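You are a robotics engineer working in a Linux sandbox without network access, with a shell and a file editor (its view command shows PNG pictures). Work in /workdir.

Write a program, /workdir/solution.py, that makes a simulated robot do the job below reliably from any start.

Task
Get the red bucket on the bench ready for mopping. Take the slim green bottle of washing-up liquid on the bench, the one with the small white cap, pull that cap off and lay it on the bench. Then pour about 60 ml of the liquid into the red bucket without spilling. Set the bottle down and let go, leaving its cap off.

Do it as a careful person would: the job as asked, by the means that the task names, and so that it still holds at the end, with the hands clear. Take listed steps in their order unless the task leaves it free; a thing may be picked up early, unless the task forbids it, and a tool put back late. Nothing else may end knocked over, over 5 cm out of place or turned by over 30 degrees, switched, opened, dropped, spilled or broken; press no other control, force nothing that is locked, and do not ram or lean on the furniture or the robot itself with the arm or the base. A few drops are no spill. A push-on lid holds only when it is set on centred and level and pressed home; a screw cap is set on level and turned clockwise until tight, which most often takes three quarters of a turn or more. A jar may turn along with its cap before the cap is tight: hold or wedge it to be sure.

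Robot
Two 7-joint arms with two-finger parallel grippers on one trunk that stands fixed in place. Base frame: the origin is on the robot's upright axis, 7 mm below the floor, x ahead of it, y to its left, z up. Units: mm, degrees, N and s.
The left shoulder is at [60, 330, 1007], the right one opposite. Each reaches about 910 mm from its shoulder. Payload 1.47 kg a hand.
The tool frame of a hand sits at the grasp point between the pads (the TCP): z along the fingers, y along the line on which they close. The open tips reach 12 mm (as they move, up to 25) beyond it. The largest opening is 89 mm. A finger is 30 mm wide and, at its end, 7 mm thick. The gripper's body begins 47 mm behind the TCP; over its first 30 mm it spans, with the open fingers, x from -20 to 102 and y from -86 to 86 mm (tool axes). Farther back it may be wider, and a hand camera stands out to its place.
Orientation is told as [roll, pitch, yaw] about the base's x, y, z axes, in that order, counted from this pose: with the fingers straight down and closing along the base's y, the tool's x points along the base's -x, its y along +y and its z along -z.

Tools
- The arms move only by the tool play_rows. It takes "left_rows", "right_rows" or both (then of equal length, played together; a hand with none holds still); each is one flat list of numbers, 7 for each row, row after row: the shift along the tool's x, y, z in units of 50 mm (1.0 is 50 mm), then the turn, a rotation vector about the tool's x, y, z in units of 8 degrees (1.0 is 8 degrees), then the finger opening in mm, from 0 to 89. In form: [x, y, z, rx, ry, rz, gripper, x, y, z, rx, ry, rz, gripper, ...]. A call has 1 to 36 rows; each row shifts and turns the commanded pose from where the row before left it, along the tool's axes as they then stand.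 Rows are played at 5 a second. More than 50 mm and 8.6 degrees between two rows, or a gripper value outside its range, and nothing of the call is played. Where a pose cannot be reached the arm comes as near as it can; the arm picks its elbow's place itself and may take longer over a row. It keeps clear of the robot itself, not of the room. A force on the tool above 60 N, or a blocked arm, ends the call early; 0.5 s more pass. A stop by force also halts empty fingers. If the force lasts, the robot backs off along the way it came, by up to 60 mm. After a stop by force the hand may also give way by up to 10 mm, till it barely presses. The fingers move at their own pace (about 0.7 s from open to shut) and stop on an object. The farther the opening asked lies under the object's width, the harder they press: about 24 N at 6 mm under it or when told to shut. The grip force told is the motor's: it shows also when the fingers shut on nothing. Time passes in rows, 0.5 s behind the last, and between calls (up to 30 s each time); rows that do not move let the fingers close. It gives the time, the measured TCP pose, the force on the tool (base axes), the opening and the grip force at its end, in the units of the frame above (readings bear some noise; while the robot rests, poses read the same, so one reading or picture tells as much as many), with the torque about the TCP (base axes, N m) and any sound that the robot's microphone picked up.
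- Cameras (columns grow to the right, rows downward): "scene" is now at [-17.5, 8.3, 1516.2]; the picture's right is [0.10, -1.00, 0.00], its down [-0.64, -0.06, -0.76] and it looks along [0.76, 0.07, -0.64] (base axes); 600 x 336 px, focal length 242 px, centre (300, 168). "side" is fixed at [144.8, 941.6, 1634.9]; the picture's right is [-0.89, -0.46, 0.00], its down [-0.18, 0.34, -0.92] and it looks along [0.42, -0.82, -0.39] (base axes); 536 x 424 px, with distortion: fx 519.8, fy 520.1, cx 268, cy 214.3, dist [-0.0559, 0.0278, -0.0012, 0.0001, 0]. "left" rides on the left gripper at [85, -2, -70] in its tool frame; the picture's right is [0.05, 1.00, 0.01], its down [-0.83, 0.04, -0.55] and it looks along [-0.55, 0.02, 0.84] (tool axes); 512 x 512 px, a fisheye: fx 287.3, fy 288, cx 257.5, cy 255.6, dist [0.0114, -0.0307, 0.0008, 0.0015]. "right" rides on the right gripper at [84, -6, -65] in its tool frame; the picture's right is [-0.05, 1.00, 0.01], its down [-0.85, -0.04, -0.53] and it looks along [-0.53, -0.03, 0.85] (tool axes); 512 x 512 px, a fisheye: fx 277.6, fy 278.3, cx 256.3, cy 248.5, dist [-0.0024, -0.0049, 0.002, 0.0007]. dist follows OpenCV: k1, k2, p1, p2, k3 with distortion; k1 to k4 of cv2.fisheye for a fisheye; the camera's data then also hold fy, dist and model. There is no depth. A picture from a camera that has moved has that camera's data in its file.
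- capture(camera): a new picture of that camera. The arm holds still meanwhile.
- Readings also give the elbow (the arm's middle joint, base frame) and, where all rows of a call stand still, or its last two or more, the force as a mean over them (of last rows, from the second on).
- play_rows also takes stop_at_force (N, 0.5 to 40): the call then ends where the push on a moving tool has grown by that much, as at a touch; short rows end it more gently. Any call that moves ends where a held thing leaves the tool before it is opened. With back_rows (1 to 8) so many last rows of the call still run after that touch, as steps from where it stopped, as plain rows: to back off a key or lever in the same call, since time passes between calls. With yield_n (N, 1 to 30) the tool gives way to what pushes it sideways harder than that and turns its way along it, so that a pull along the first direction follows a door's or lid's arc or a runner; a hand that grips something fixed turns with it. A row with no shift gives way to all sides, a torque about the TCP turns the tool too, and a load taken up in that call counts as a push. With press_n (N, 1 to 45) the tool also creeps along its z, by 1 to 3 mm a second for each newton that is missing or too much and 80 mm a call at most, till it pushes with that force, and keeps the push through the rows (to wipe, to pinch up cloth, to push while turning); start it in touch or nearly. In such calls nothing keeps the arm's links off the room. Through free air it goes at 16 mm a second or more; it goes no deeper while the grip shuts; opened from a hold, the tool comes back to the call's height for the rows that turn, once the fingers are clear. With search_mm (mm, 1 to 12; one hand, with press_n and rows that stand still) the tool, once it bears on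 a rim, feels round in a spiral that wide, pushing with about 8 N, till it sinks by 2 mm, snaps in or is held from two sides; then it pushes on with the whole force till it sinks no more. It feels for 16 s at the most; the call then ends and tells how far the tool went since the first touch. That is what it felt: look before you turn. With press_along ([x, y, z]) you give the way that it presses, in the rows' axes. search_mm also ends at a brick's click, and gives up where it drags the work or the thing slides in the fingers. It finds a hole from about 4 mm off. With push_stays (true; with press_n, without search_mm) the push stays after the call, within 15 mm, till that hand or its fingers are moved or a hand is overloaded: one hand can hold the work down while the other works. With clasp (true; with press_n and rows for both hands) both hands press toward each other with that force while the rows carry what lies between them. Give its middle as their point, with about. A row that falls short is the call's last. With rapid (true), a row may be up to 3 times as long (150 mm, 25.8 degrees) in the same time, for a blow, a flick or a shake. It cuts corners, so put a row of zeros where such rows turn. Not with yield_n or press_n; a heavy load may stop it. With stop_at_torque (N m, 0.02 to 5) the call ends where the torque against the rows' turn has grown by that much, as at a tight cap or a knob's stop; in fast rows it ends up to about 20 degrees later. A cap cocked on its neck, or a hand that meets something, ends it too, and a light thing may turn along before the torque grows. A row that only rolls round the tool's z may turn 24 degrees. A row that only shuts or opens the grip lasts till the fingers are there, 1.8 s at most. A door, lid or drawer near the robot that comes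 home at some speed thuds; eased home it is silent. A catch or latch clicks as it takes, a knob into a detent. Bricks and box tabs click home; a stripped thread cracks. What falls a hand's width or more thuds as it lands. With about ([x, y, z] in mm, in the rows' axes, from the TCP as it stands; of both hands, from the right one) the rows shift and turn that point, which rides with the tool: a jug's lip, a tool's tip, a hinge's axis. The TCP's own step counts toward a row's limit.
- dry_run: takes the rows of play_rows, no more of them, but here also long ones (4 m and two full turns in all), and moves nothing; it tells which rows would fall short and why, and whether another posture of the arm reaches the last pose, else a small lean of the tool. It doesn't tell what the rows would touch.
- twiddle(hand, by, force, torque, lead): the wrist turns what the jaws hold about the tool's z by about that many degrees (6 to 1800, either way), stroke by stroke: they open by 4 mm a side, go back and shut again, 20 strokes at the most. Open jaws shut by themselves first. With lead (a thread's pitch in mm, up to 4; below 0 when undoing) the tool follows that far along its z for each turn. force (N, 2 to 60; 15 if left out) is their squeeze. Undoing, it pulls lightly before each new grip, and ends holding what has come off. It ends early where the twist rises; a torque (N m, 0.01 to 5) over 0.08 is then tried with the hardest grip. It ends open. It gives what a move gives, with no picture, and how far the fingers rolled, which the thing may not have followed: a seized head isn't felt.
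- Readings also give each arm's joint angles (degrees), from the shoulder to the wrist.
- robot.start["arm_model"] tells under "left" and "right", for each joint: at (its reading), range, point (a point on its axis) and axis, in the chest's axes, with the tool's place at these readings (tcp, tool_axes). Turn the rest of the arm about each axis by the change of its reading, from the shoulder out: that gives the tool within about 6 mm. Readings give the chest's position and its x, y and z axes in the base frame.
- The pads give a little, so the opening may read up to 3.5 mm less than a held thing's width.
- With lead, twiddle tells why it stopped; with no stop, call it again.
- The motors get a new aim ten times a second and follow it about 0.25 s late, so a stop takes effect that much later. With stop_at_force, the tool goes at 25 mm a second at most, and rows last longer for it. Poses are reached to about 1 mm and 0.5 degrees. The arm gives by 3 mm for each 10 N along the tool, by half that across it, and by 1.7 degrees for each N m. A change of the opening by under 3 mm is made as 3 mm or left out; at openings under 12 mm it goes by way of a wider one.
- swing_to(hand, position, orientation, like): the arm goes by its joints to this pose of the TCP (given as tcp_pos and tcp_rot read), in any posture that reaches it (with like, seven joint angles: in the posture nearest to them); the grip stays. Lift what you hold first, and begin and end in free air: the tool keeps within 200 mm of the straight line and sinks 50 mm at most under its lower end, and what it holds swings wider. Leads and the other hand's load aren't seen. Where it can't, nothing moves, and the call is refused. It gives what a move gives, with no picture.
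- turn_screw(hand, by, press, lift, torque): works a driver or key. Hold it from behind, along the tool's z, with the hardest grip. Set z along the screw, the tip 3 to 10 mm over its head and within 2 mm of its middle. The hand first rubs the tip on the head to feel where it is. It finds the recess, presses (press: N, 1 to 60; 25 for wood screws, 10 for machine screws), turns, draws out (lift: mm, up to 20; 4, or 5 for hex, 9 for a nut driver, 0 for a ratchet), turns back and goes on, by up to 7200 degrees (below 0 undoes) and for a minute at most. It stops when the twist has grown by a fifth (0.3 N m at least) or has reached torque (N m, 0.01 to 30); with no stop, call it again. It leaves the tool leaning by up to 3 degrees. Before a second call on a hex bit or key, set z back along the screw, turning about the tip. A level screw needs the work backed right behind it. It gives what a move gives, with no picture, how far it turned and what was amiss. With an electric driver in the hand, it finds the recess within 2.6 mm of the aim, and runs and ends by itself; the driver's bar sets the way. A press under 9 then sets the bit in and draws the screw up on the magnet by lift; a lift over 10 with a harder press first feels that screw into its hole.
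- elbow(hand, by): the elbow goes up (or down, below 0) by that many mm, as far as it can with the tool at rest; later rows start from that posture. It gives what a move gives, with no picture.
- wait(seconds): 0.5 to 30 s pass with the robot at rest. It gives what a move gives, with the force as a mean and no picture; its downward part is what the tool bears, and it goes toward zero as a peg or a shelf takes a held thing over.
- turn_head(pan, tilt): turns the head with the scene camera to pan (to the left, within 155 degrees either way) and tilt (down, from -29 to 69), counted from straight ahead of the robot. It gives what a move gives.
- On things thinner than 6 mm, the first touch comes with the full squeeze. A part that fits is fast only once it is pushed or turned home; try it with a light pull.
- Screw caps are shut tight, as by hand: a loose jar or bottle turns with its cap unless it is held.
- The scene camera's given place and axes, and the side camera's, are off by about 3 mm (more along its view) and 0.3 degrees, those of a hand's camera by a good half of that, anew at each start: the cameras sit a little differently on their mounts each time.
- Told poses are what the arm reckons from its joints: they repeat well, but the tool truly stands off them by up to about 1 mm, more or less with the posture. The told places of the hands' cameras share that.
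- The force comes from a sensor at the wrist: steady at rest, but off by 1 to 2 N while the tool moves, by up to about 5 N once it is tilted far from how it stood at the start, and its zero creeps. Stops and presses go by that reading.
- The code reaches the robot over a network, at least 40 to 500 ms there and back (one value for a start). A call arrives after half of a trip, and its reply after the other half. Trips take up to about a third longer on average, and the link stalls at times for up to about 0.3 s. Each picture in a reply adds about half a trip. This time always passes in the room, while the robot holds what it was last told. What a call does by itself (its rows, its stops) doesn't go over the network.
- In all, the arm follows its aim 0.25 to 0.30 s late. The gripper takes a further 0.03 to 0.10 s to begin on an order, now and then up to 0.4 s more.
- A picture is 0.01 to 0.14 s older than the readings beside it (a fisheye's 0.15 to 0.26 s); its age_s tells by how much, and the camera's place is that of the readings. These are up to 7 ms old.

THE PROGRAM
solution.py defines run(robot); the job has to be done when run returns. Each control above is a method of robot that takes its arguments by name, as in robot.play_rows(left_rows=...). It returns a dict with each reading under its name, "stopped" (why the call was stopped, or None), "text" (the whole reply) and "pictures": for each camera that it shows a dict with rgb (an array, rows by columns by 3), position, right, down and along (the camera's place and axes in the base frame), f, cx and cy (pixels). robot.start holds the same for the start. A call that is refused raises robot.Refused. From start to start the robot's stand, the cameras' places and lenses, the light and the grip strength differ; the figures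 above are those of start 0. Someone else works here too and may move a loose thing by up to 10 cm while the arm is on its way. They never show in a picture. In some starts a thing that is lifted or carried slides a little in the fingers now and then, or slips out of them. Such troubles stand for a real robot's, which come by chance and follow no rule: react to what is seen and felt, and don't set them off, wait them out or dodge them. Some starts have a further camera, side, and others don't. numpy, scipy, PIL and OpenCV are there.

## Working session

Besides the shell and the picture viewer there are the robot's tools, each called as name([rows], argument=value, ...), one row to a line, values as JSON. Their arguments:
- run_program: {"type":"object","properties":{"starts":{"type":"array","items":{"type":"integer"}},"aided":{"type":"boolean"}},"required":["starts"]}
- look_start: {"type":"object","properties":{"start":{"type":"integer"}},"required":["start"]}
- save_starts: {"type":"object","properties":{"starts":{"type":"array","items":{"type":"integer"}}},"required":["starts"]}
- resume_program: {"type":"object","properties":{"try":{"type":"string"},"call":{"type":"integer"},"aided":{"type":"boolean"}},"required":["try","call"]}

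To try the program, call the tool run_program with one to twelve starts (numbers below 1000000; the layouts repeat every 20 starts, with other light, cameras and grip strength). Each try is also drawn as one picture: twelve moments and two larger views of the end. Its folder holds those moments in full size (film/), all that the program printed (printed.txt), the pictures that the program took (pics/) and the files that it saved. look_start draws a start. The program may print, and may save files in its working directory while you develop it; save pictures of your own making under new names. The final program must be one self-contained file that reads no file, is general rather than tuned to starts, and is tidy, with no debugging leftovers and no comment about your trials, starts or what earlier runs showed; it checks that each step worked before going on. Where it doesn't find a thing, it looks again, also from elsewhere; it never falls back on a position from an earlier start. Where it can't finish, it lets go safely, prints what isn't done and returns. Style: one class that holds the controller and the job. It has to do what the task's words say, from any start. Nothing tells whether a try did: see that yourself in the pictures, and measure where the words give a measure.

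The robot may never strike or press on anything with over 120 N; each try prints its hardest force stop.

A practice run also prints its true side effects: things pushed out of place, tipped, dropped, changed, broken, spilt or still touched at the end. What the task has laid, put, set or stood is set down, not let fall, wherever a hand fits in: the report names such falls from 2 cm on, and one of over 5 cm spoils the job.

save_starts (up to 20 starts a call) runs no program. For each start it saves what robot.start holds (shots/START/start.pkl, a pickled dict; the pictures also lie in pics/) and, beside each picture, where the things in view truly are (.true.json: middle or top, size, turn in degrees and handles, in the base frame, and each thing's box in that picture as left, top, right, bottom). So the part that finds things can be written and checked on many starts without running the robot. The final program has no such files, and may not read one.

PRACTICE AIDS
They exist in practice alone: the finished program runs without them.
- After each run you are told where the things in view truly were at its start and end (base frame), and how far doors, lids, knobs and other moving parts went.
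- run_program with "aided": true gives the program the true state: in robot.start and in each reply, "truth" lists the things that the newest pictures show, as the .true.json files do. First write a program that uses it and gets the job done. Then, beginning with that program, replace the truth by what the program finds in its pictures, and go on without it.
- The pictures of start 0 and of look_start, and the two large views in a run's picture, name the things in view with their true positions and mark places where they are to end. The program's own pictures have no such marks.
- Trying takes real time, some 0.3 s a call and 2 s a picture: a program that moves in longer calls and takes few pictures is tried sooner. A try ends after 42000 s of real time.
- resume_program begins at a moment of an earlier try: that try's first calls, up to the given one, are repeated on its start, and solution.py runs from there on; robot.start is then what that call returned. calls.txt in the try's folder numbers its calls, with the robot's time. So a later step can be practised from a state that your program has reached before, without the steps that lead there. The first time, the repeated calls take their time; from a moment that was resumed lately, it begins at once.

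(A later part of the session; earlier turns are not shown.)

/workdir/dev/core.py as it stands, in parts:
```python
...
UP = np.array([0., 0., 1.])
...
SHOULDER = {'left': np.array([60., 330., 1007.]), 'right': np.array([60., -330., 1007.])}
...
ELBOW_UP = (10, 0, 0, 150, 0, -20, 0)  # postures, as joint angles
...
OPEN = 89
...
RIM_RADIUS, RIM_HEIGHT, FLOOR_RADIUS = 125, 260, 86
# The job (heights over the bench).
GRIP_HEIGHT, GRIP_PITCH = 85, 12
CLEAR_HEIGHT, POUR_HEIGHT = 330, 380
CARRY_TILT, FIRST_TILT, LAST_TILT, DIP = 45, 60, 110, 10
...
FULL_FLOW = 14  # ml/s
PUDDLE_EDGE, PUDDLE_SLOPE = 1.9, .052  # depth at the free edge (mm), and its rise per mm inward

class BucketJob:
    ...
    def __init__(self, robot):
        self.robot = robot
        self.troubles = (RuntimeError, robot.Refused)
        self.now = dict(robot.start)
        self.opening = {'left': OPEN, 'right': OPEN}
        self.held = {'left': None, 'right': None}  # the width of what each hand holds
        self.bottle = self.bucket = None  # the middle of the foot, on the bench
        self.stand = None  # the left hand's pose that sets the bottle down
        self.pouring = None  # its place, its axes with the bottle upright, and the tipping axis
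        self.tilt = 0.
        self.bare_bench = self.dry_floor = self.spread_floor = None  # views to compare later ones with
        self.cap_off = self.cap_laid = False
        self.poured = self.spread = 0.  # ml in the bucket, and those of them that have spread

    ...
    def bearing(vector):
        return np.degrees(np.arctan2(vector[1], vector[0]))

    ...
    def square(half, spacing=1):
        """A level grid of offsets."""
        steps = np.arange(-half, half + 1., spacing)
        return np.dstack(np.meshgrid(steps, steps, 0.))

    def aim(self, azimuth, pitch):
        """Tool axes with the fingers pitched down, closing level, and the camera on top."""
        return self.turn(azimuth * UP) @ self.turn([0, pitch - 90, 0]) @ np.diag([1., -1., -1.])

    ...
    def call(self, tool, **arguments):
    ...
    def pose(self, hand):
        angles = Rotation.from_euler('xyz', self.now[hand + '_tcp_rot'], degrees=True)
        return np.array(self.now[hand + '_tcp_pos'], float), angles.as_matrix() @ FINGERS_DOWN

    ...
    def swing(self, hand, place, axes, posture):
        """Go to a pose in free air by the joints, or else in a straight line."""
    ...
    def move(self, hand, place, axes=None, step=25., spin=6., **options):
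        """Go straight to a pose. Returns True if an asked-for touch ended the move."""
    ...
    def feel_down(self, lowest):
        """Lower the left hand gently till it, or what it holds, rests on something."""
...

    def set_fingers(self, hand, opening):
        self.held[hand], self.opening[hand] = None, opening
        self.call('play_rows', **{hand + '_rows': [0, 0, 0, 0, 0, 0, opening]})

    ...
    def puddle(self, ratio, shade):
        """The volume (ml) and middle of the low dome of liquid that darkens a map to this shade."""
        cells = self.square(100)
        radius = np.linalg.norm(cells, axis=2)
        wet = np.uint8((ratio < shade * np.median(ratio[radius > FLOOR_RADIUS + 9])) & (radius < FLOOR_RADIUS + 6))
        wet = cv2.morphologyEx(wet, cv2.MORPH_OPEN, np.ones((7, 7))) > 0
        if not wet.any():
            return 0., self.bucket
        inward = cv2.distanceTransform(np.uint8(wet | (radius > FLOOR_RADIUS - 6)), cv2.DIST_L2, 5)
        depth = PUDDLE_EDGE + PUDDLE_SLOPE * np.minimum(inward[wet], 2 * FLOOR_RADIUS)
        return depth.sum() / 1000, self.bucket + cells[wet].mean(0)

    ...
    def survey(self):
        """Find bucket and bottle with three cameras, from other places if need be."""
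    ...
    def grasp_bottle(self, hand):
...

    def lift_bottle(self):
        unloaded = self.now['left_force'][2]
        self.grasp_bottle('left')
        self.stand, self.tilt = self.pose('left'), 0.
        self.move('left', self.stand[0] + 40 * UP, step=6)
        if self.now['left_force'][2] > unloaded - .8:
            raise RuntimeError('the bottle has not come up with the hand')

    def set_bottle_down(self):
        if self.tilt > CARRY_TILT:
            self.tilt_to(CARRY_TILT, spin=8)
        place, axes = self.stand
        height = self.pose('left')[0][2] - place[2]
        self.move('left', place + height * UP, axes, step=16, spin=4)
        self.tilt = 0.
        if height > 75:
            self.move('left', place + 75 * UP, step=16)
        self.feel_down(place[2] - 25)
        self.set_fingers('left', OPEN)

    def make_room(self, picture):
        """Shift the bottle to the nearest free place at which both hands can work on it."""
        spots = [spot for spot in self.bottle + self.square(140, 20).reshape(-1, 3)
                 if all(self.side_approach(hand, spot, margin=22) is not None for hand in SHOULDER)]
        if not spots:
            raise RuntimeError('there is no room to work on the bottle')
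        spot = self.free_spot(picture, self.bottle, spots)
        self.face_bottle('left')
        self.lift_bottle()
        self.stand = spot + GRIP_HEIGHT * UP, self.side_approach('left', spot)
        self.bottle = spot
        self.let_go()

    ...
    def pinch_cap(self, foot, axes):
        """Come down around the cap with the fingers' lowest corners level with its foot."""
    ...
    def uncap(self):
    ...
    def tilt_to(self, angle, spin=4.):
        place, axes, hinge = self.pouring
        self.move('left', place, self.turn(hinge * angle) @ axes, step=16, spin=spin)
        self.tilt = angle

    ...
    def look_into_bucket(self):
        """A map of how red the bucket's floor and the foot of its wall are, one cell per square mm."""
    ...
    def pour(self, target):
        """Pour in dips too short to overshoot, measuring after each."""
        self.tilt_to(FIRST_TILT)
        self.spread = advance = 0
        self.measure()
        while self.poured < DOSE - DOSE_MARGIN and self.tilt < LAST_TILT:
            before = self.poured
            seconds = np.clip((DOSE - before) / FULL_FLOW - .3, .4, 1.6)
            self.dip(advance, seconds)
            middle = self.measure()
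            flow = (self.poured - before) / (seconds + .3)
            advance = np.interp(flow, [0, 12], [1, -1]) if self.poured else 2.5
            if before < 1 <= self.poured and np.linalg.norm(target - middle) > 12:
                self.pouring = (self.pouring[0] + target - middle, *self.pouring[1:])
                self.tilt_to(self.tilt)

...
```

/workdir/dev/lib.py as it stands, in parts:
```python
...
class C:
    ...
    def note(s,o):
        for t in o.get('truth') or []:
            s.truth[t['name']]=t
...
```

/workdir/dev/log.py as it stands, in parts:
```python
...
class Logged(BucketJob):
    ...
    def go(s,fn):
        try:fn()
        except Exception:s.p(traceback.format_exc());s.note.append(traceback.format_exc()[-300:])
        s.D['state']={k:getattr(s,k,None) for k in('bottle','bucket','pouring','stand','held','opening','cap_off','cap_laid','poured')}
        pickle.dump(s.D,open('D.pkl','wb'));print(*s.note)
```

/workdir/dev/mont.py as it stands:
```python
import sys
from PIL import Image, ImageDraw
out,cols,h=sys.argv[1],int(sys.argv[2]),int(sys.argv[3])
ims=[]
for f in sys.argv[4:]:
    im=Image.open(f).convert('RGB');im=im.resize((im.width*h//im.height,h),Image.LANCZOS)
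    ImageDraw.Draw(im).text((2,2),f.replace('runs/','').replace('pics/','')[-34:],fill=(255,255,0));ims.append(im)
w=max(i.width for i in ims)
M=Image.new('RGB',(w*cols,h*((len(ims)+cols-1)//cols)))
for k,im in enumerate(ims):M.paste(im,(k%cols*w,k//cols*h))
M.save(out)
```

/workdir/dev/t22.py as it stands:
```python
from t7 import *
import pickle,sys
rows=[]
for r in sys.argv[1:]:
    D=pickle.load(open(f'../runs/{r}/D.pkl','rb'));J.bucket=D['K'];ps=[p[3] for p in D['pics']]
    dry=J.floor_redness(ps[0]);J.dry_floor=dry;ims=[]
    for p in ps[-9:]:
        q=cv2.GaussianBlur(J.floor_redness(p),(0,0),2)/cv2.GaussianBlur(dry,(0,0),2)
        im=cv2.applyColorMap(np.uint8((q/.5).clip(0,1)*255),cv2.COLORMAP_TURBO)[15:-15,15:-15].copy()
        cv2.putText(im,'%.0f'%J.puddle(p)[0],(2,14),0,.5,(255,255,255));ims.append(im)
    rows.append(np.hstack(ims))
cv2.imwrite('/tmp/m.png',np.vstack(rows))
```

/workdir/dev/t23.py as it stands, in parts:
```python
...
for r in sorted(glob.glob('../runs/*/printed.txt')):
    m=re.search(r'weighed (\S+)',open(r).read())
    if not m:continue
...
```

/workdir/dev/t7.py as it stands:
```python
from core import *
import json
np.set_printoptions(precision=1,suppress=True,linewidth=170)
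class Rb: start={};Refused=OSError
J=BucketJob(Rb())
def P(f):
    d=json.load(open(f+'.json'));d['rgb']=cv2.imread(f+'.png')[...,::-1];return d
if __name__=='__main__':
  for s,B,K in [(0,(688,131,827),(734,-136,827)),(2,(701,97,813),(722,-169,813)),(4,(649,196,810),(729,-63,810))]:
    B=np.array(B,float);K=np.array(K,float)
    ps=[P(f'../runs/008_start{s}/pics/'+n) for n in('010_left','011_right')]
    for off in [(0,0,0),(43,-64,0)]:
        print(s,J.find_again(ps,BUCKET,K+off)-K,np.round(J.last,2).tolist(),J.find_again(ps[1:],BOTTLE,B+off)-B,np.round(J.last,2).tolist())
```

```bash
cd /workdir; echo 107; sed -n '/^50 /,$p' runs/016_start107/log.txt | cut -c1-200 | head -24; echo 117; sed -n '/^50 /,$p' runs/016_start117/log.txt | cut -c1-200; echo 110; sed -n '/^26 /,/^42 /p' runs/016_start110/log.txt | cut -c1-220; for s in 119 120; do grep -E "puddle|found bottle" runs/016_start$s/log.txt | tail -14; done; cd dev; sed -i 's/J.floor_redness(\([a-z0-9\[]*\]*\))/fl(\1)/g; s/cv2.putText[^;]*;//; s/^rows=\[\]/rows=[];J.find_again=lambda p,t,f:f\ndef fl(p):J.look=lambda c:[p];return J.look_into_bucket()/' t22.py; python3 t22.py 016_start119 016_start120 016_start105
```

```text
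107
50 75.6 dose/lift_bottle/grasp_bottle/move l [629.5 180.5 925.3] [-0.7 -0.1  0.2] 88.8 [ 12  32  -2 138 -11 -69   3]  
51 75.6 dose/lift_bottle/grasp_bottle/look left
   found bottle [689.8 159.  811.4] [281.76, 0.88]
52 77.8 dose/lift_bottle/grasp_bottle/move l [686.5 160.  897.3] [-0.4 -0.2 -0.2] 88.8 [ 13  42  -1 124  -9 -65   3]  
53 78.9 grasp_bottle/grip/grip/set_fingers l [686.6 159.5 897.5] [-0.9 -1.5  0.4] 64.9 [ 13  43  -1 124  -9 -65   3]  
54 81.1 dose/lift_bottle/move l [686.5 159.6 939. ] [-1.  -0.3  2.1] 64.4 [ 12  36  -1 126 -10 -60   4]  
55 81.8 let_go/set_bottle_down/set_bottle_down/move l [686.4 159.6 939. ] [ 0.2 -1.   3.3] 64.4 [ 12  36  -1 126 -10 -60   4]  
56 82.9 set_bottle_down/set_bottle_down/feel_down/move l [686.4 159.5 939. ] [-0.1 -0.8  0.5] 64.4 [ 12  36  -1 126 -10 -60   4] stopped in row 3 (left hand): the force on the tool changed  
57 83.7 set_bottle_down/set_bottle_down/feel_down/move l [686.5 159.6 939. ] [-1.3 -0.4  1.9] 64.4 [ 12  36  -1 126 -10 -60   4]  
58 84.8 set_bottle_down/set_bottle_down/feel_down/move l [686.4 159.6 939. ] [ 0.1 -0.8  2.2] 64.4 [ 12  36  -1 126 -10 -60   4] stopped in row 3 (left hand): the force on the tool changed  
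59 85.5 set_bottle_down/set_bottle_down/feel_down/move l [686.4 159.6 939. ] [-0.7 -0.1  2.7] 64.4 [ 12  36  -1 126 -10 -60   4]  
60 86.6 set_bottle_down/set_bottle_down/feel_down/move l [686.3 159.5 939. ] [-0.5 -0.7  1.1] 64.4 [ 12  36  -1 126 -10 -60   4] stopped in row 3 (left hand): the force on the tool changed  
61 87.4 set_bottle_down/set_bottle_down/feel_down/move l [686.3 159.6 939. ] [-0.5 -0.4  2.5] 64.4 [ 12  36  -1 126 -10 -60   4]  
62 88.5 set_bottle_down/set_bottle_down/feel_down/move l [686.2 159.6 939. ] [ 0.3 -0.9  2.3] 64.4 [ 12  36  -1 126 -10 -60   4] stopped in row 3 (left hand): the force on the tool changed  
63 89.3 set_bottle_down/set_bottle_down/feel_down/move l [686.5 159.3 939.1] [ 0.  -0.7  2.7] 64.4 [ 12  35  -1 126 -10 -60   4]  
64 90.0 let_go/set_bottle_down/set_bottle_down/move l [686.4 159.4 939.1] [ 0.3 -0.7  2.9] 64.4 [ 12  36  -1 126 -10 -60   4]  
65 91.2 set_bottle_down/set_bottle_down/feel_down/move l [686.3 159.6 939. ] [-0.2 -0.6  1.2] 64.4 [ 12  36  -1 126 -10 -60   4] stopped in row 3 (left hand): the force on the tool changed  
66 92.0 set_bottle_down/set_bottle_down/feel_down/move l [686.4 159.4 939.1] [ 0.  -0.9  2.8] 64.4 [ 12  36  -1 126 -10 -60   4]  
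67 93.1 set_bottle_down/set_bottle_down/feel_down/move l [686.2 159.7 939. ] [-0.4 -0.7  3. ] 64.4 [ 12  36  -1 126 -10 -60   4] stopped in row 3 (left hand): the force on the tool changed  
68 93.8 set_bottle_down/set_bottle_down/feel_down/move l [686.5 159.4 939.1] [-0.3 -0.5  2.5] 64.4 [ 12  35  -1 126 -10 -60   4]  
69 95.0 set_bottle_down/set_bottle_down/feel_down/move l [686.2 159.8 939. ] [ 0.1 -0.4  3. ] 64.4 [ 12  36  -1 126 -10 -60   4] stopped in row 3 (left hand): the force on the tool changed  
70 95.8 set_bottle_down/set_bottle_down/feel_down/move l [686.5 159.7 939.1] [-0.7 -0.3  2.6] 64.4 [ 12  36  -1 126 -10 -60   4]  
71 96.9 set_bottle_down/set_bottle_down/feel_down/move l [686.2 159.8 939. ] [-0.7  0.   2.6] 64.4 [ 12  36  -1 126 -10 -60   4] stopped in row 3 (left hand): the force on the tool changed  
72 97.7 set_bottle_down/set_bottle_down/feel_down/move l [686.5 159.4 939.1] [-0.3 -0.5  2.4] 64.4 [ 12  35  -1 126 -10 -60   4]  
117
50 83.5 dose/lift_bottle/grasp_bottle/move l [609.3 147.6 942. ] [-1.9 -0.3  0.4] 88.8 [ 16  28   2 142  -3 -68  -1]  
51 83.5 dose/lift_bottle/grasp_bottle/look left
   found bottle [670.1 126.  826.8] [300.6, 0.73]
52 86.0 dose/lift_bottle/grasp_bottle/move l [665.8 126.7 911.2] [-1.7  0.   0.3] 88.8 [ 16  39   2 127  -2 -64  -1]  
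53 87.5 grasp_bottle/grip/grip/set_fingers l [665.7 127.1 911.4] [-1.6  0.4  1. ] 65.5 [ 16  39   2 127  -2 -64  -1]  
54 89.6 dose/lift_bottle/move l [665.3 127.3 951. ] [-1.7 -0.1 -2.9] 65.5 [ 16  32   2 130  -2 -59  -1]  
55 93.5 dose/bring_over_bucket/move l [ 665.9  128.3 1206. ] [-1.8 -0.4 -3.2] 60.5 [ 12   0   3 122 -14 -20  12]  
56 93.5 dose/bring_over_bucket/look right
   found bucket [ 710.3 -174.2  826.8] [1040.26, 1.0]
   found bottle [ 683.4  191.7 1008.8] [309.32, 0.59]
57 95.2 let_go/set_bottle_down/set_bottle_down/move l [ 665.5  126.2 1206.3] [-1.9 -0.2 -2.8] 60.5 [ 12   0   4 122 -11 -21   8]  
58 98.7 let_go/set_bottle_down/set_bottle_down/move l [ 667.1  127.9 1001.9] [-2.9  0.9 14.9] 60.5 [ 14  25   4 130  -3 -55  -1]  
59 99.6 let_go/set_bottle_down/set_bottle_down/move l [ 667.1  127.7 1002.1] [-1.   1.6 15.4] 60.5 [ 14  24   4 131  -2 -54  -1]  
60 100.5 let_go/set_bottle_down/set_bottle_down/move l [ 667.   129.3 1001. ] [-2.   3.7 31. ] 60.5 [ 14  26   3 130  -2 -56  -1]  
61 101.4 let_go/set_bottle_down/set_bottle_down/move l [ 667.5  128.4 1001.4] [ 1.9  4.8 31.2] 60.5 [ 15  24   3 131  -2 -53  -2]  
62 102.9 let_go/set_bottle_down/set_bottle_down/move l [668.2 128.3 997.5] [-2.5 -0.1 -0.4] 62.4 [ 15  26   3 130  -1 -56  -3] stopped in row 1 (left hand): the arm was blocked; the comma 
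110
26 49.8 uncap/pull_cap/pinch_cap/set_fingers l [ 706.1  128.7 1077. ] [-0.7 -0.1  0.5] 55.9 [ 40  31 -36  67  24  70 -22]  
27 52.6 uncap/pull_cap/pinch_cap/move l [ 706.1  128.2 1042.4] [-0.2  0.   0.6] 55.9 [ 41  30 -35  74  24  64 -23]  
28 54.2 pinch_cap/grip/grip/set_fingers l [ 706.5  129.2 1042.7] [0.3 1.6 0.8] 25.7 [ 41  30 -35  74  24  64 -23]  
29 57.3 uncap/pull_cap/move l [ 706.2  128.4 1074.4] [-0.5  0.   0.2] 25.7 [ 39  31 -35  68  24  69 -22]  ['heard: pop']
30 59.7 uncap/lay_cap/move l [ 679.5  288.9 1074.5] [-0.7 -0.2  0.5] 25.7 [ 34  19 -40  85  24  66 -38]  
31 62.0 uncap/lay_cap/move l [680.4 291.  923.1] [-0.3  0.3  0.4] 11.5 [ 33  25 -37 102  32  45 -46] stopped in row 7 (left hand): the held thing left the tool;  ['heard: thud']
32 63.7 <genexpr>/attempt/let_go/set_fingers l [680.3 291.  923. ] [-0.4 -0.2  0.3] 88.3 [ 33  25 -37 102  32  45 -47]  
33 66.7 attempt/let_go/withdraw/move l [ 680.2  290.9 1145.1] [-0.7  0.1  0.5] 88.3 [ 28  21 -38  70  23  78 -35]  
34 68.1 <genexpr>/attempt/let_go/set_fingers r [705.2 125.8 901.2] [-0.2 -2.  -1. ] 88.8 [ 29  72  40  66  36 -57 -58]  
35 70.9 attempt/let_go/withdraw/move r [612.9 101.4 970.7] [ 0.  -2.  -0.8] 88.8 [ 20  54  48  97  40 -70 -54]  
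36 73.3 attempt/let_go/withdraw/move r [ 613.2  101.4 1145.7] [-0.3 -2.  -1. ] 88.8 [ 21  38  53  84  63 -60 -78]  
37 76.2 attempt/survey/swing r [ 470.1 -229.9 1199.3] [ 0.  -1.8 -0.6] 88.8 [ 26 -49 -12 160  -3  -7  -7]  
38 79.1 attempt/survey/swing l [ 469.1  229.7 1200.4] [-4.2  0.   1.2] 88.3 [ 25 -49 -13 160  -9  -7  -1]  
39 80.6 attempt/survey l [ 470.2  229.8 1200.4] [-4.1  0.2  1.1] 88.3 [ 26 -49 -14 160 -10  -7  -2]  
40 80.6 attempt/survey/look left
41 80.6 attempt/survey/look right
42 80.6 attempt/survey/look scene
   found bottle [ 689.4  151.3 1097.6] [303.5, 0.86]
   puddle 0.3710156 0.3710156 [ 2.5 14.   0. ]
   puddle 3.9037778 3.9037778 [ 3.  16.5  0. ]
   puddle 11.754446 11.754446 [1.1 5.6 0. ]
   puddle 17.52398 17.52398 [0.8 3.7 0. ]
   puddle 27.807695 27.807695 [-0.5  1.3  0. ]
   puddle 40.10537 40.10537 [-0.5  0.7  0. ]
   puddle 46.946774 46.946774 [-0.5  0.6  0. ]
   puddle 49.718235 49.718235 [-0.5  0.5  0. ]
   puddle 52.32466 52.32466 [-0.6  0.2  0. ]
   puddle 54.147198 54.147198 [-0.7  0.   0. ]
   puddle 56.54895 56.54895 [-0.9 -0.5  0. ]
   puddle 65.42591 65.42591 [-1.8 -1.9  0. ]
   found bottle [685.  143.6 815.4] [228.51, 0.87]
   found bottle [685.6 131.1 828.3] [305.1, 0.67]
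   found bottle [ 681.1   96.9 1084.3] [253.22, 0.73]
   puddle 2.5565932 2.5565932 [-6.6 26.2  0. ]
   puddle 6.062634 6.062634 [-1.9 10.1  0. ]
   puddle 12.770637 12.770637 [-3.3 -1.7  0. ]
   puddle 24.76275 24.76275 [-3.9 -0.1  0. ]
   puddle 34.308212 34.308212 [-3.6 -0.5  0. ]
   puddle 42.787582 42.787582 [-3.5 -0.9  0. ]
   puddle 46.3391 42.787582 [-3.4 -0.8  0. ]
   puddle 52.014645 52.014645 [-3.8 -1.3  0. ]
   puddle 53.728165 53.728165 [-4.1 -1.3  0. ]
   puddle 57.746212 57.746212 [-4.5 -1.6  0. ]
   puddle 70.24688 70.24688 [-4.7 -1.6  0. ]
   found bottle [693.6 128.3 827.1] [285.24, 0.94]
```

View /tmp/m.png

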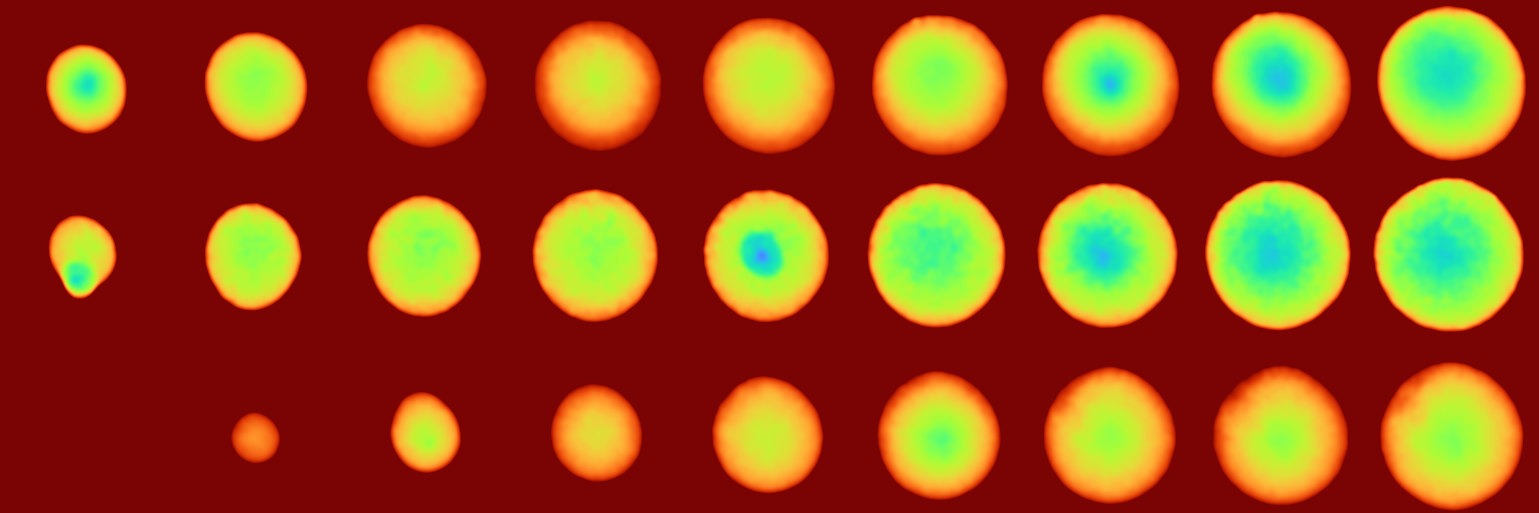

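View /workdir/runs/016_start117/film.png

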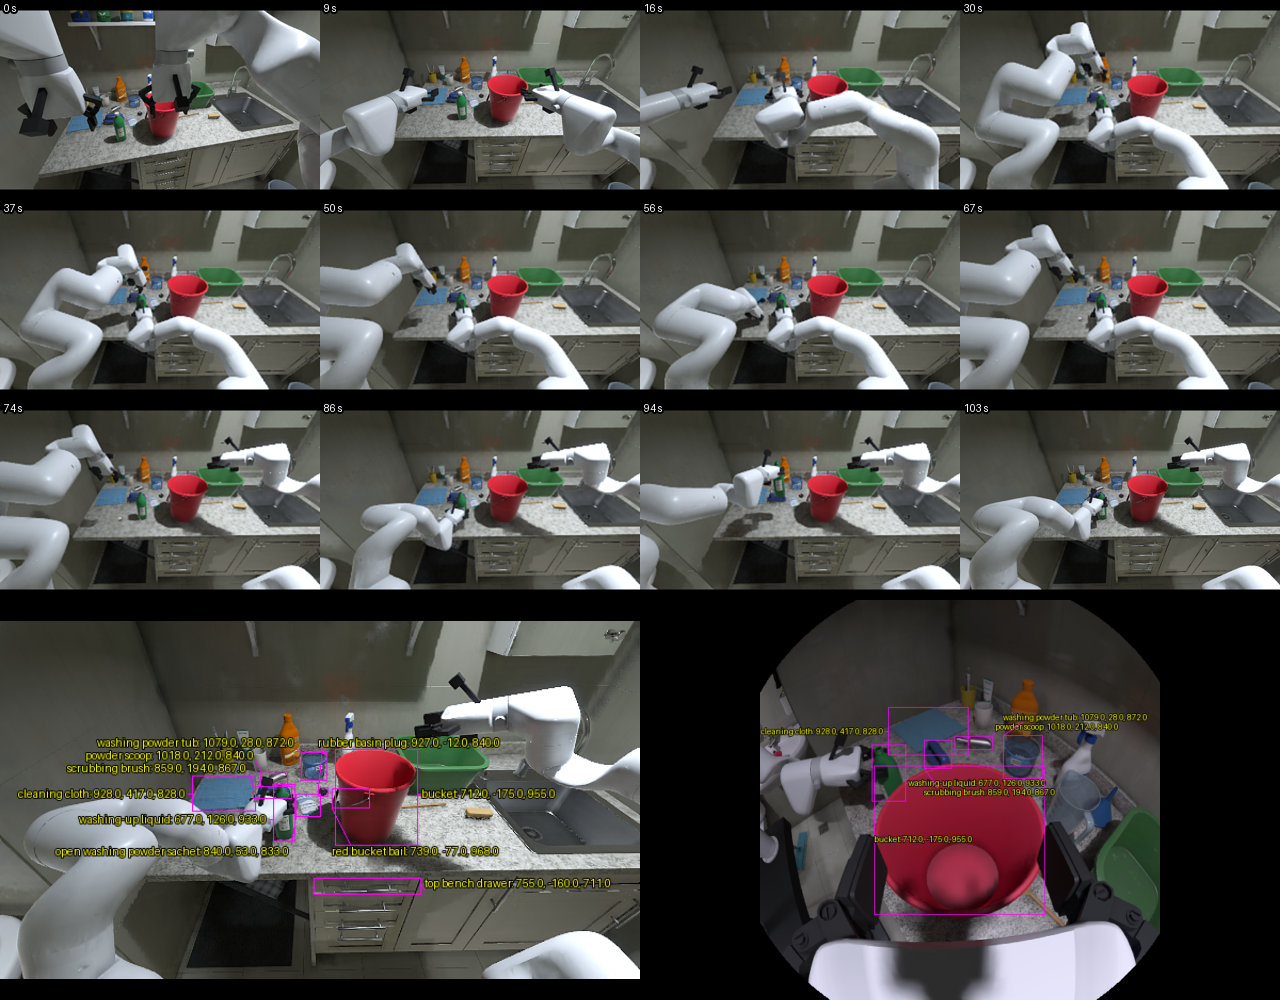

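```bash
cd /workdir; R=runs/016_start110/pics; ls $R | grep png | tr '\n' ' ' | cut -c1-500; A=$(ls $R/0[45]*_scene.png | head -1); n=$(basename $A | cut -c1-3); l=$(printf %03d $((10#$n-2))); python3 dev/mont.py /tmp/m.png 3 512 $R/005_left.png $R/${l}_left.png $(ls runs/016_start117/pics/*_right.png | tail -1); grep -B3 -A1 "left the tool" runs/0*/log.txt | cut -c1-200
```

```text
000_left.png 000_right.png 000_scene.png 000_side.png 005_left.png 006_right.png 007_scene.png 011_right.png 012_left.png 015_right.png 016_left.png 018_right.png 022_left.png 051_left.png 052_right.png 054_scene.png 058_left.png 059_right.png 062_left.png 063_right.png 065_left.png 072_right.png 076_right.png 079_right.png 082_right.png 084_right.png 087_right.png 090_right.png 092_right.png 095_right.png 097_right.png 100_right.png 102_right.png 105_right.png 107_right.png 110_right.png 112_ri
runs/010_start13/log.txt-24 36.3 pull_cap/grip/grip/set_fingers l [ 688.1   50.4 1041.2] [ 0.6 -0.5  1.3] 25.6 [ 38  30 -22  71  17  63 -19]  
runs/010_start13/log.txt-25 39.5 uncap/pull_cap/move l [ 688.8   50.7 1077.5] [ 0.5 -0.5  0.7] 25.6 [ 36  31 -21  64  17  69 -18]  ['heard: pop']
runs/010_start13/log.txt-26 41.6 uncap/lay_cap/move l [ 681.9  204.4 1047.3] [ 0.5 -0.7  1. ] 25.6 [ 28  19 -23  86  18  61 -34]  
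runs/010_start13/log.txt:27 44.1 uncap/lay_cap/move l [682.3 205.1 867.9] [ 0.3 -0.7  1.1] 12.0 [ 27  29 -20 102  28  36 -44] stopped in row 8 (left hand): the held thing left the tool;  
runs/010_start13/log.txt-28 45.5 let_go/set_fingers l [682.2 205.1 867.9] [ 0.4 -0.8  1. ] 88.3 [ 27  29 -20 102  28  36 -44]  
--
runs/016_start110/log.txt-28 54.2 pinch_cap/grip/grip/set_fingers l [ 706.5  129.2 1042.7] [0.3 1.6 0.8] 25.7 [ 41  30 -35  74  24  64 -23]  
runs/016_start110/log.txt-29 57.3 uncap/pull_cap/move l [ 706.2  128.4 1074.4] [-0.5  0.   0.2] 25.7 [ 39  31 -35  68  24  69 -22]  ['heard: pop']
runs/016_start110/log.txt-30 59.7 uncap/lay_cap/move l [ 679.5  288.9 1074.5] [-0.7 -0.2  0.5] 25.7 [ 34  19 -40  85  24  66 -38]  
runs/016_start110/log.txt:31 62.0 uncap/lay_cap/move l [680.4 291.  923.1] [-0.3  0.3  0.4] 11.5 [ 33  25 -37 102  32  45 -46] stopped in row 7 (left hand): the held thing left the tool;  ['heard: thu
runs/016_start110/log.txt-32 63.7 <genexpr>/attempt/let_go/set_fingers l [680.3 291.  923. ] [-0.4 -0.2  0.3] 88.3 [ 33  25 -37 102  32  45 -47]  Traceback (most recent call last):
  File "/workdir/dev/mont.py", line 6, in <module>
    im=Image.open(f).convert('RGB');im=im.resize((im.width*h//im.height,h),Image.LANCZOS)
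       ~~~~~~~~~~^^^
    fp = builtins.open(filename, "rb")
FileNotFoundError: [Errno 2] No such file or directory: 'runs/016_start110/pics/052_left.png'
```

View /tmp/m.png

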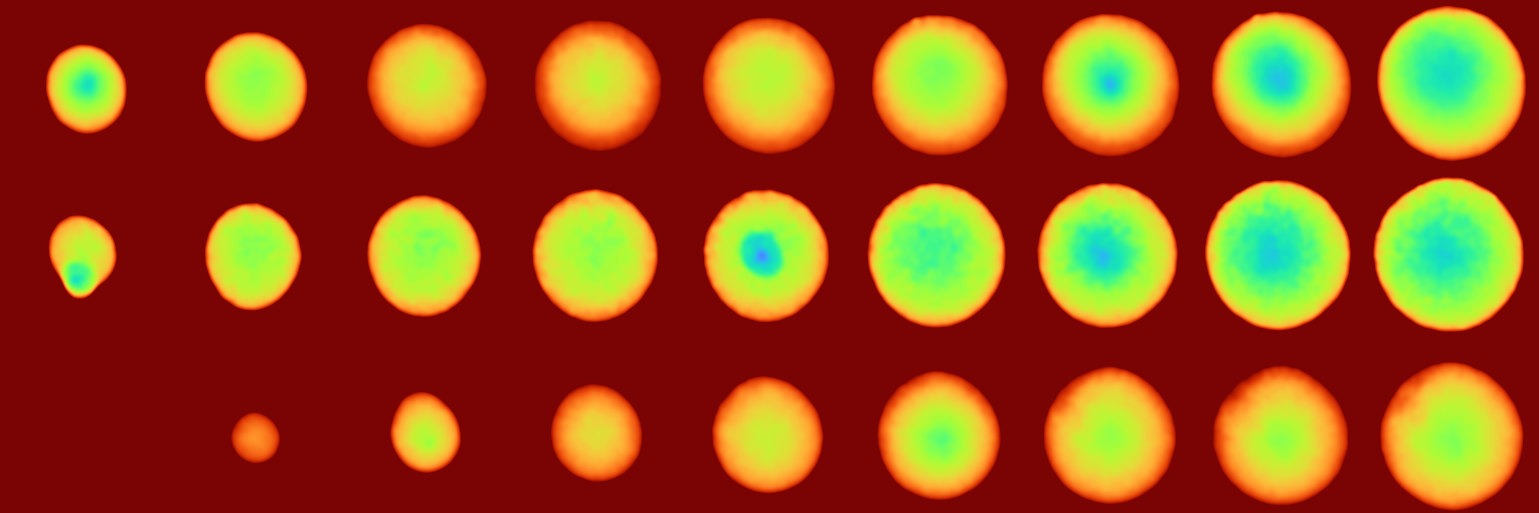

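```bash
cd /workdir; R=runs/016_start110/pics; python3 dev/mont.py /tmp/m.png 3 512 $R/005_left.png $R/051_left.png $R/058_left.png $(ls runs/016_start117/pics/*_right.png | tail -1) $(ls runs/016_start120/pics/07*_right.png | head -2); grep -h -i -E "left the tool|thud" -r runs/00[3-8]*/printed.txt runs/00[3-9]*/log.txt | cut -c1-220
```

```text
38.8 right [538.8, -427.9, 1160.0] [-0.3, 30.0, -179.9] [-0.1, -0.1, 0.0] [0.01, -0.02, 0.0] 17.9 0.1 [-61.6, -25.1, 36.8, 114.5, 31.0, 60.5, -33.5] stopped in row 21 (right hand): the held thing left the tool; the comma
55.3 left [660.4, 123.9, 1074.8] [-0.4, 75.2, 159.6] [-0.4, 1.8, 2.9] [0.06, 0.37, -0.25] 57.5 0.0 [32.9, 10.9, -17.2, 131.3, -7.6, -37.4, 8.1] stopped in row 8 (left hand): the held thing left the tool; the commanded po
71.1 left [679.7, 110.0, 1010.4] [-0.2, 74.7, 159.7] [2.7, -1.5, -2.0] [-0.04, -0.16, 0.05] 57.9 0.0 [-86.3, -52.2, 96.3, 118.1, 151.5, 34.6, -105.7] stopped in row 6 (left hand): the held thing left the tool; the comman
```

View /tmp/m.png

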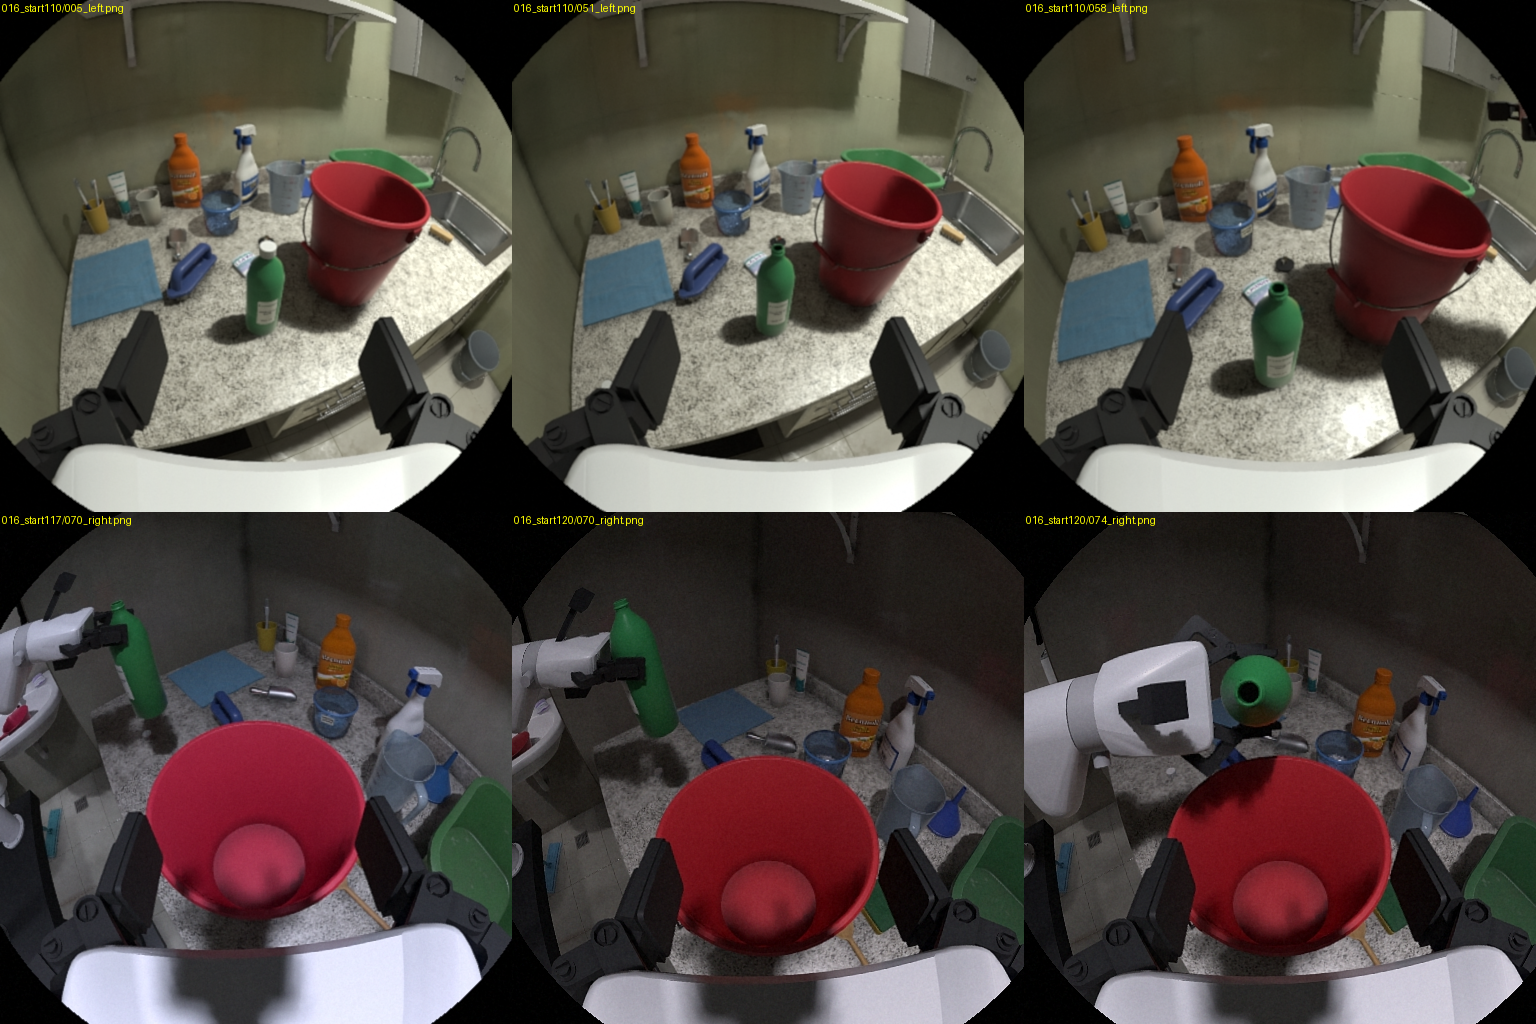

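```bash
cd /workdir; python3 - <<'E'
import cv2,numpy as np
R='runs/016_start110/pics/'
a=[cv2.resize(cv2.imread(R+f)[y:y+100,x:x+100],None,fx=5,fy=5,interpolation=cv2.INTER_CUBIC) for f,x,y in[('007_scene.png',180,140),('054_scene.png',180,140),('072_right.png',80,170)]]
cv2.imwrite('/tmp/n.png',np.hstack(a))
E
```

```text
(no output)
```

View /tmp/n.png

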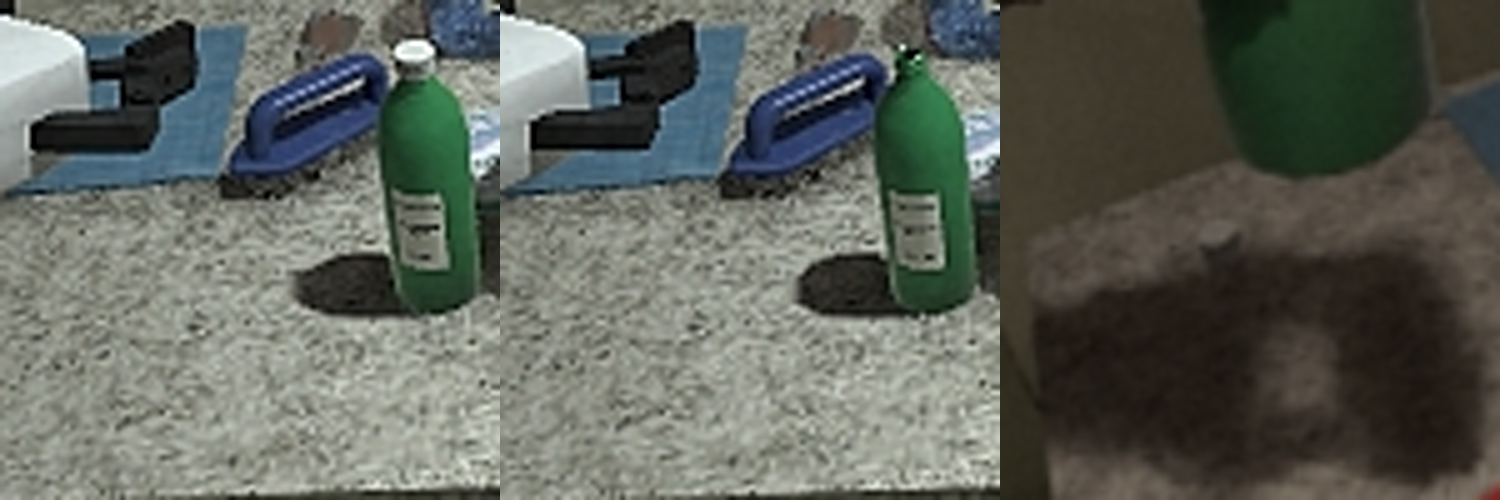

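```bash
cd /workdir/dev; cat > t25.py <<'E'
from t7 import *
import pickle,glob,re
J.find_again=lambda p,t,f:f
def fl(p):J.look=lambda c:[p];return J.look_into_bucket()
radius=np.linalg.norm(J.square(100),axis=2);ims=[]
for r in sorted(glob.glob('../runs/01[056]*/D.pkl')):
    D=pickle.load(open(r,'rb'))
    if not D['pics']:continue
    J.bucket=D['K'] if 'K' in D else D['state']['bucket'];dry=fl(D['pics'][0][3]);o=[]
    for p in D['pics'][-4:]:
        q=fl(p[3])/dry;q/=np.median(q[radius>95]);wet=cv2.morphologyEx(np.uint8((q<.6)&(radius<92)),cv2.MORPH_OPEN,np.ones((7,7)))>0
        o.append([(1.9+.052*cv2.distanceTransform(np.uint8(wet|(radius>w)),cv2.DIST_L2,5).clip(0,172))[wet].sum()/1e3 for w in(80,82,200)])
    m=re.search(r'weighed (\S+)',open(r.replace('D.pkl','printed.txt')).read())
    print(r[8:-6],m and m.group(1),'rmax %.0f'%radius[wet].max(),*np.array(o).T)
    im=cv2.applyColorMap(np.uint8((q/1.2).clip(0,1)*255),cv2.COLORMAP_TURBO);cv2.circle(im,(100,100),80,(255,255,255));cv2.putText(im,r[17:-6],(2,14),0,.5,(255,255,255));ims.append(im)
ims+=[0*ims[0]]*(-len(ims)%7)
cv2.imwrite('/tmp/m.png',np.vstack([np.hstack(ims[i:i+7]) for i in range(0,len(ims),7)]))
E
python3 t25.py
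```

```text
010_start0 57.3 rmax 90 [42.6 48.7 51.6 51.7] [41.7 47.5 50.7 50.6] [40.3 44.7 46.8 46.8]
010_start12 51.4 rmax 89 [42.3 48.2 52.7 52.8] [41.3 47.3 51.4 51.5] [40.2 44.7 47.9 47.9]
010_start13 -77.6 rmax 91 [44.6 50.2 57.2 56.8] [43.7 49.1 55.8 55.3] [41.2 45.3 49.9 49.6]
010_start3 71.9 rmax 92 [54.7 54.8 61.  78.5] [54.5 54.6 60.6 78.1] [43.  43.1 46.9 56.4]
015_start26 59.5 rmax 78 [46.4 50.5 53.1 58.2] [46.4 50.5 53.1 58.2] [46.4 50.5 53.1 58.2]
015_start28 63.4 rmax 82 [55.6 55.4 55.3 63.7] [55.5 55.4 55.3 59.3] [55.5 55.4 55.3 58.8]
015_start29 59.0 rmax 80 [50.  53.  56.9 60.1] [50.  53.  56.9 60. ] [50.  53.  56.9 60. ]
015_start34 56.5 rmax 84 [44.8 49.1 53.4 57.9] [44.8 49.  51.8 55.7] [44.8 49.  51.8 54.6]
015_start35 63.3 rmax 80 [38.1 51.5 51.4 57.1] [38.1 51.5 51.4 56.8] [38.1 51.5 51.4 56.8]
015_start38 59.7 rmax 90 [51.4 54.7 54.7 58.2] [50.  53.1 53.1 57. ] [47.4 49.5 49.5 51.8]
016_start101 None rmax 90 [45.3 52.  56.1 60.4] [44.1 50.7 54.3 58.6] [43.8 48.3 50.8 53.2]
016_start102 None rmax 87 [55.2 55.1 55.  62.2] [53.4 53.3 53.3 59.6] [52.4 52.2 52.2 56.4]
016_start103 None rmax 77 [49.9 52.7 52.6 52.6] [49.9 52.7 52.6 52.6] [49.9 52.7 52.6 52.6]
016_start104 None rmax 79 [47.6 51.3 55.7 59.3] [47.6 51.3 55.7 59.3] [47.6 51.3 55.7 59.3]
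016_start105 None rmax 85 [40.1 47.4 52.  60.9] [40.1 47.4 50.9 57.9] [40.1 47.4 50.9 55.8]
016_start110 None rmax 89 [39.5 54.  53.9 59.5] [39.5 51.9 51.8 57.3] [39.5 50.1 50.  53.4]
016_start112 None rmax 80 [50.5 50.3 56.9 56.9] [50.5 50.3 56.8 56.7] [50.5 50.3 56.8 56.7]
016_start113 None rmax 78 [50.3 50.2 56.3 56.3] [50.3 50.2 56.3 56.3] [50.3 50.2 56.3 56.3]
016_start119 None rmax 82 [52.3 54.1 56.5 65.4] [52.3 54.1 56.5 61.8] [52.3 54.1 56.5 61.7]
016_start120 None rmax 83 [52.  53.7 57.7 70.2] [52.  53.7 57.4 62.7] [52.  53.7 57.4 61.6]
```

View /tmp/m.png

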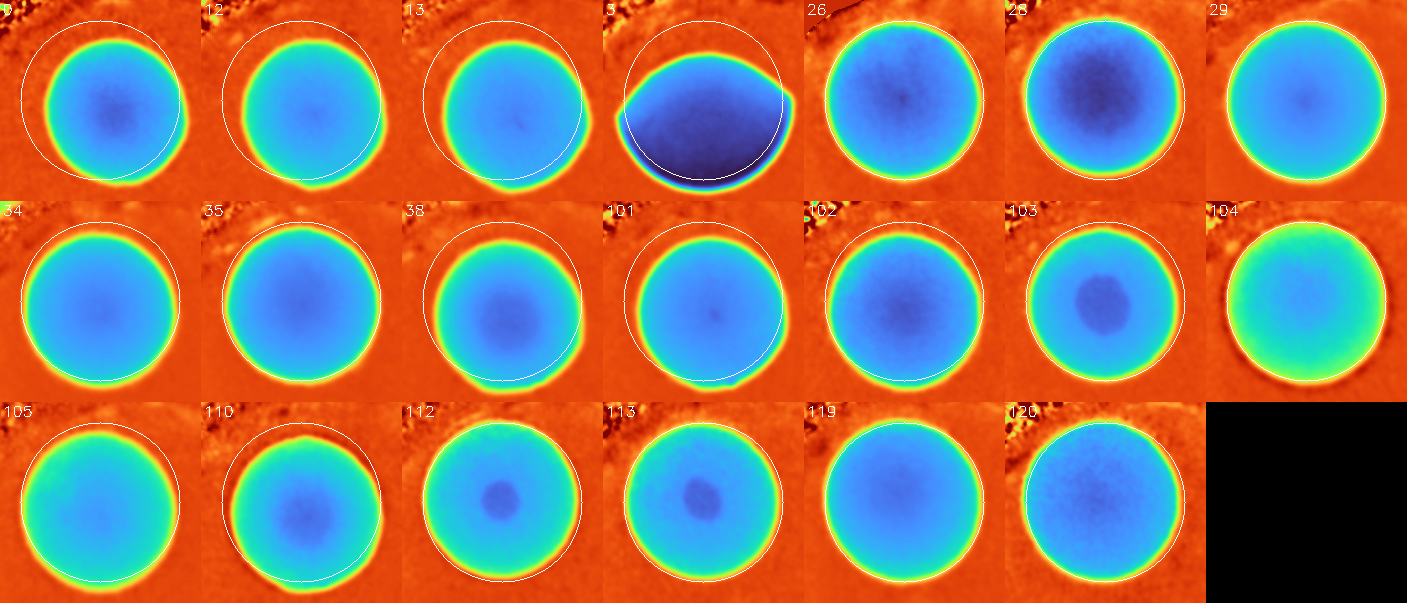

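```bash
cd /workdir/dev; cp core.py core_v3.py; python3 - <<'E'
s=open('core.py').read()
def rep(a,b):
    global s
    assert a in s,a
    s=s.replace(a,b)
def body(name,nxt,new):
    global s
    a=s.index("    def "+name+"(");b=s.index(nxt,a+10);s=s[:a]+new+s[b:]
rep("radius > FLOOR_RADIUS - 6","radius > FLOOR_RADIUS - 3")
rep("PUDDLE_SLOPE = 1.9,","PUDDLE_SLOPE = 1.95,")
rep("(target - middle) > 12","(target - middle) > 8")
body('feel_down','    def set_fingers','''    def feel_down(self, lowest, resting=None):
        """Lower the left hand gently till the upward force shows that it, or its load, rests."""
        if resting is None:
            resting = self.now['left_force'][2] + 1.5
        for _ in range(6):
            place = self.pose('left')[0]
            if self.now['left_force'][2] > resting:
                return place
            if place[2] < lowest + 2:
                break
            if self.move('left', np.r_[place[:2], lowest], step=2, stop_at_force=4):
                self.move('left', self.pose('left')[0] - 1.5 * UP)
        raise RuntimeError('nothing was felt under the left hand')

''')
body('lift_bottle','    def make_room','''    def lift_bottle(self):
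        self.unloaded = self.now['left_force'][2] - 1
        self.grasp_bottle('left')
        self.stand, self.tilt = self.pose('left'), 0.
        self.move('left', self.stand[0] + 40 * UP, step=6)
        if self.now['left_force'][2] > self.unloaded:
            raise RuntimeError('the bottle has not come up with the hand')

    def set_bottle_down(self):
        """Stand the bottle on the bench by touch, however far it has slid in the fingers."""
        if self.tilt > CARRY_TILT:
            self.tilt_to(CARRY_TILT, spin=8)
        place, axes = self.stand
        height = self.pose('left')[0][2] - place[2]
        self.move('left', place + height * UP, axes, step=16, spin=4)
        self.tilt = 0.
        if height > LONGEST_SLIDE:
            self.move('left', place + LONGEST_SLIDE * UP, step=16)
        self.feel_down(place[2] - 25, self.unloaded)
        self.set_fingers('left', OPEN)

''')
rep("GRIP_HEIGHT, GRIP_PITCH = 85, 12","GRIP_HEIGHT, GRIP_PITCH, LONGEST_SLIDE = 85, 12, 110")
rep("        self.pouring = None ","        self.unloaded = None  # the upward force above which that hand bears no bottle\n        self.pouring = None ")
open('core.py','w').write(s)
E
cat > tail4.py <<'E'
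class Dev(Logged):
    def shot(s,tag):
        o=s.call('capture',camera='left');t=[t for t in o.get('truth',[]) if 'cap' in t['name']]
        s.D['pics'].append((tag,s.bottle,s.spot,t and t[0],o['pictures']['left']))
        return t and t[0]
    def lay_cap(s,spot,axes=None):
        s.spot=spot;super().lay_cap(spot,axes)
    def job(s):
        s.survey();s.uncap();s.swing('right',np.array([470.,-230,1200]),s.aim(20,14),ELBOW_UP)
        spot=s.bottle+[-70,170,0]
        for k in range(5):
            for i,dy in enumerate((-40,240)):
                if k==4:break
                p=s.bottle+[-50,dy,300];s.swing('left',p,s.aim(s.bearing(p-SHOULDER['left']),65),ELBOW_UP);s.shot((k,i))
            az=s.bearing(spot-SHOULDER['left'])
            s.move('left',s.spot+[-5,0,130],s.aim(az,72));t=s.shot((k,'near'));s.note.append((k,round(float(s.last),2),t['centre'],t['tilt']))
            if k==4:break
            s.pinch_cap(np.r_[t['centre'][:2],s.bottle[2]],s.aim(az,30))
            s.move('left',s.pose('left')[0]+28*UP)
            s.lay_cap(spot,s.aim(az,105))
def run(robot):
    d=Dev(robot);d.go(d.job)
E
cat core.py log.py tail4.py > ../solution.py
```

```text
(no output)
```

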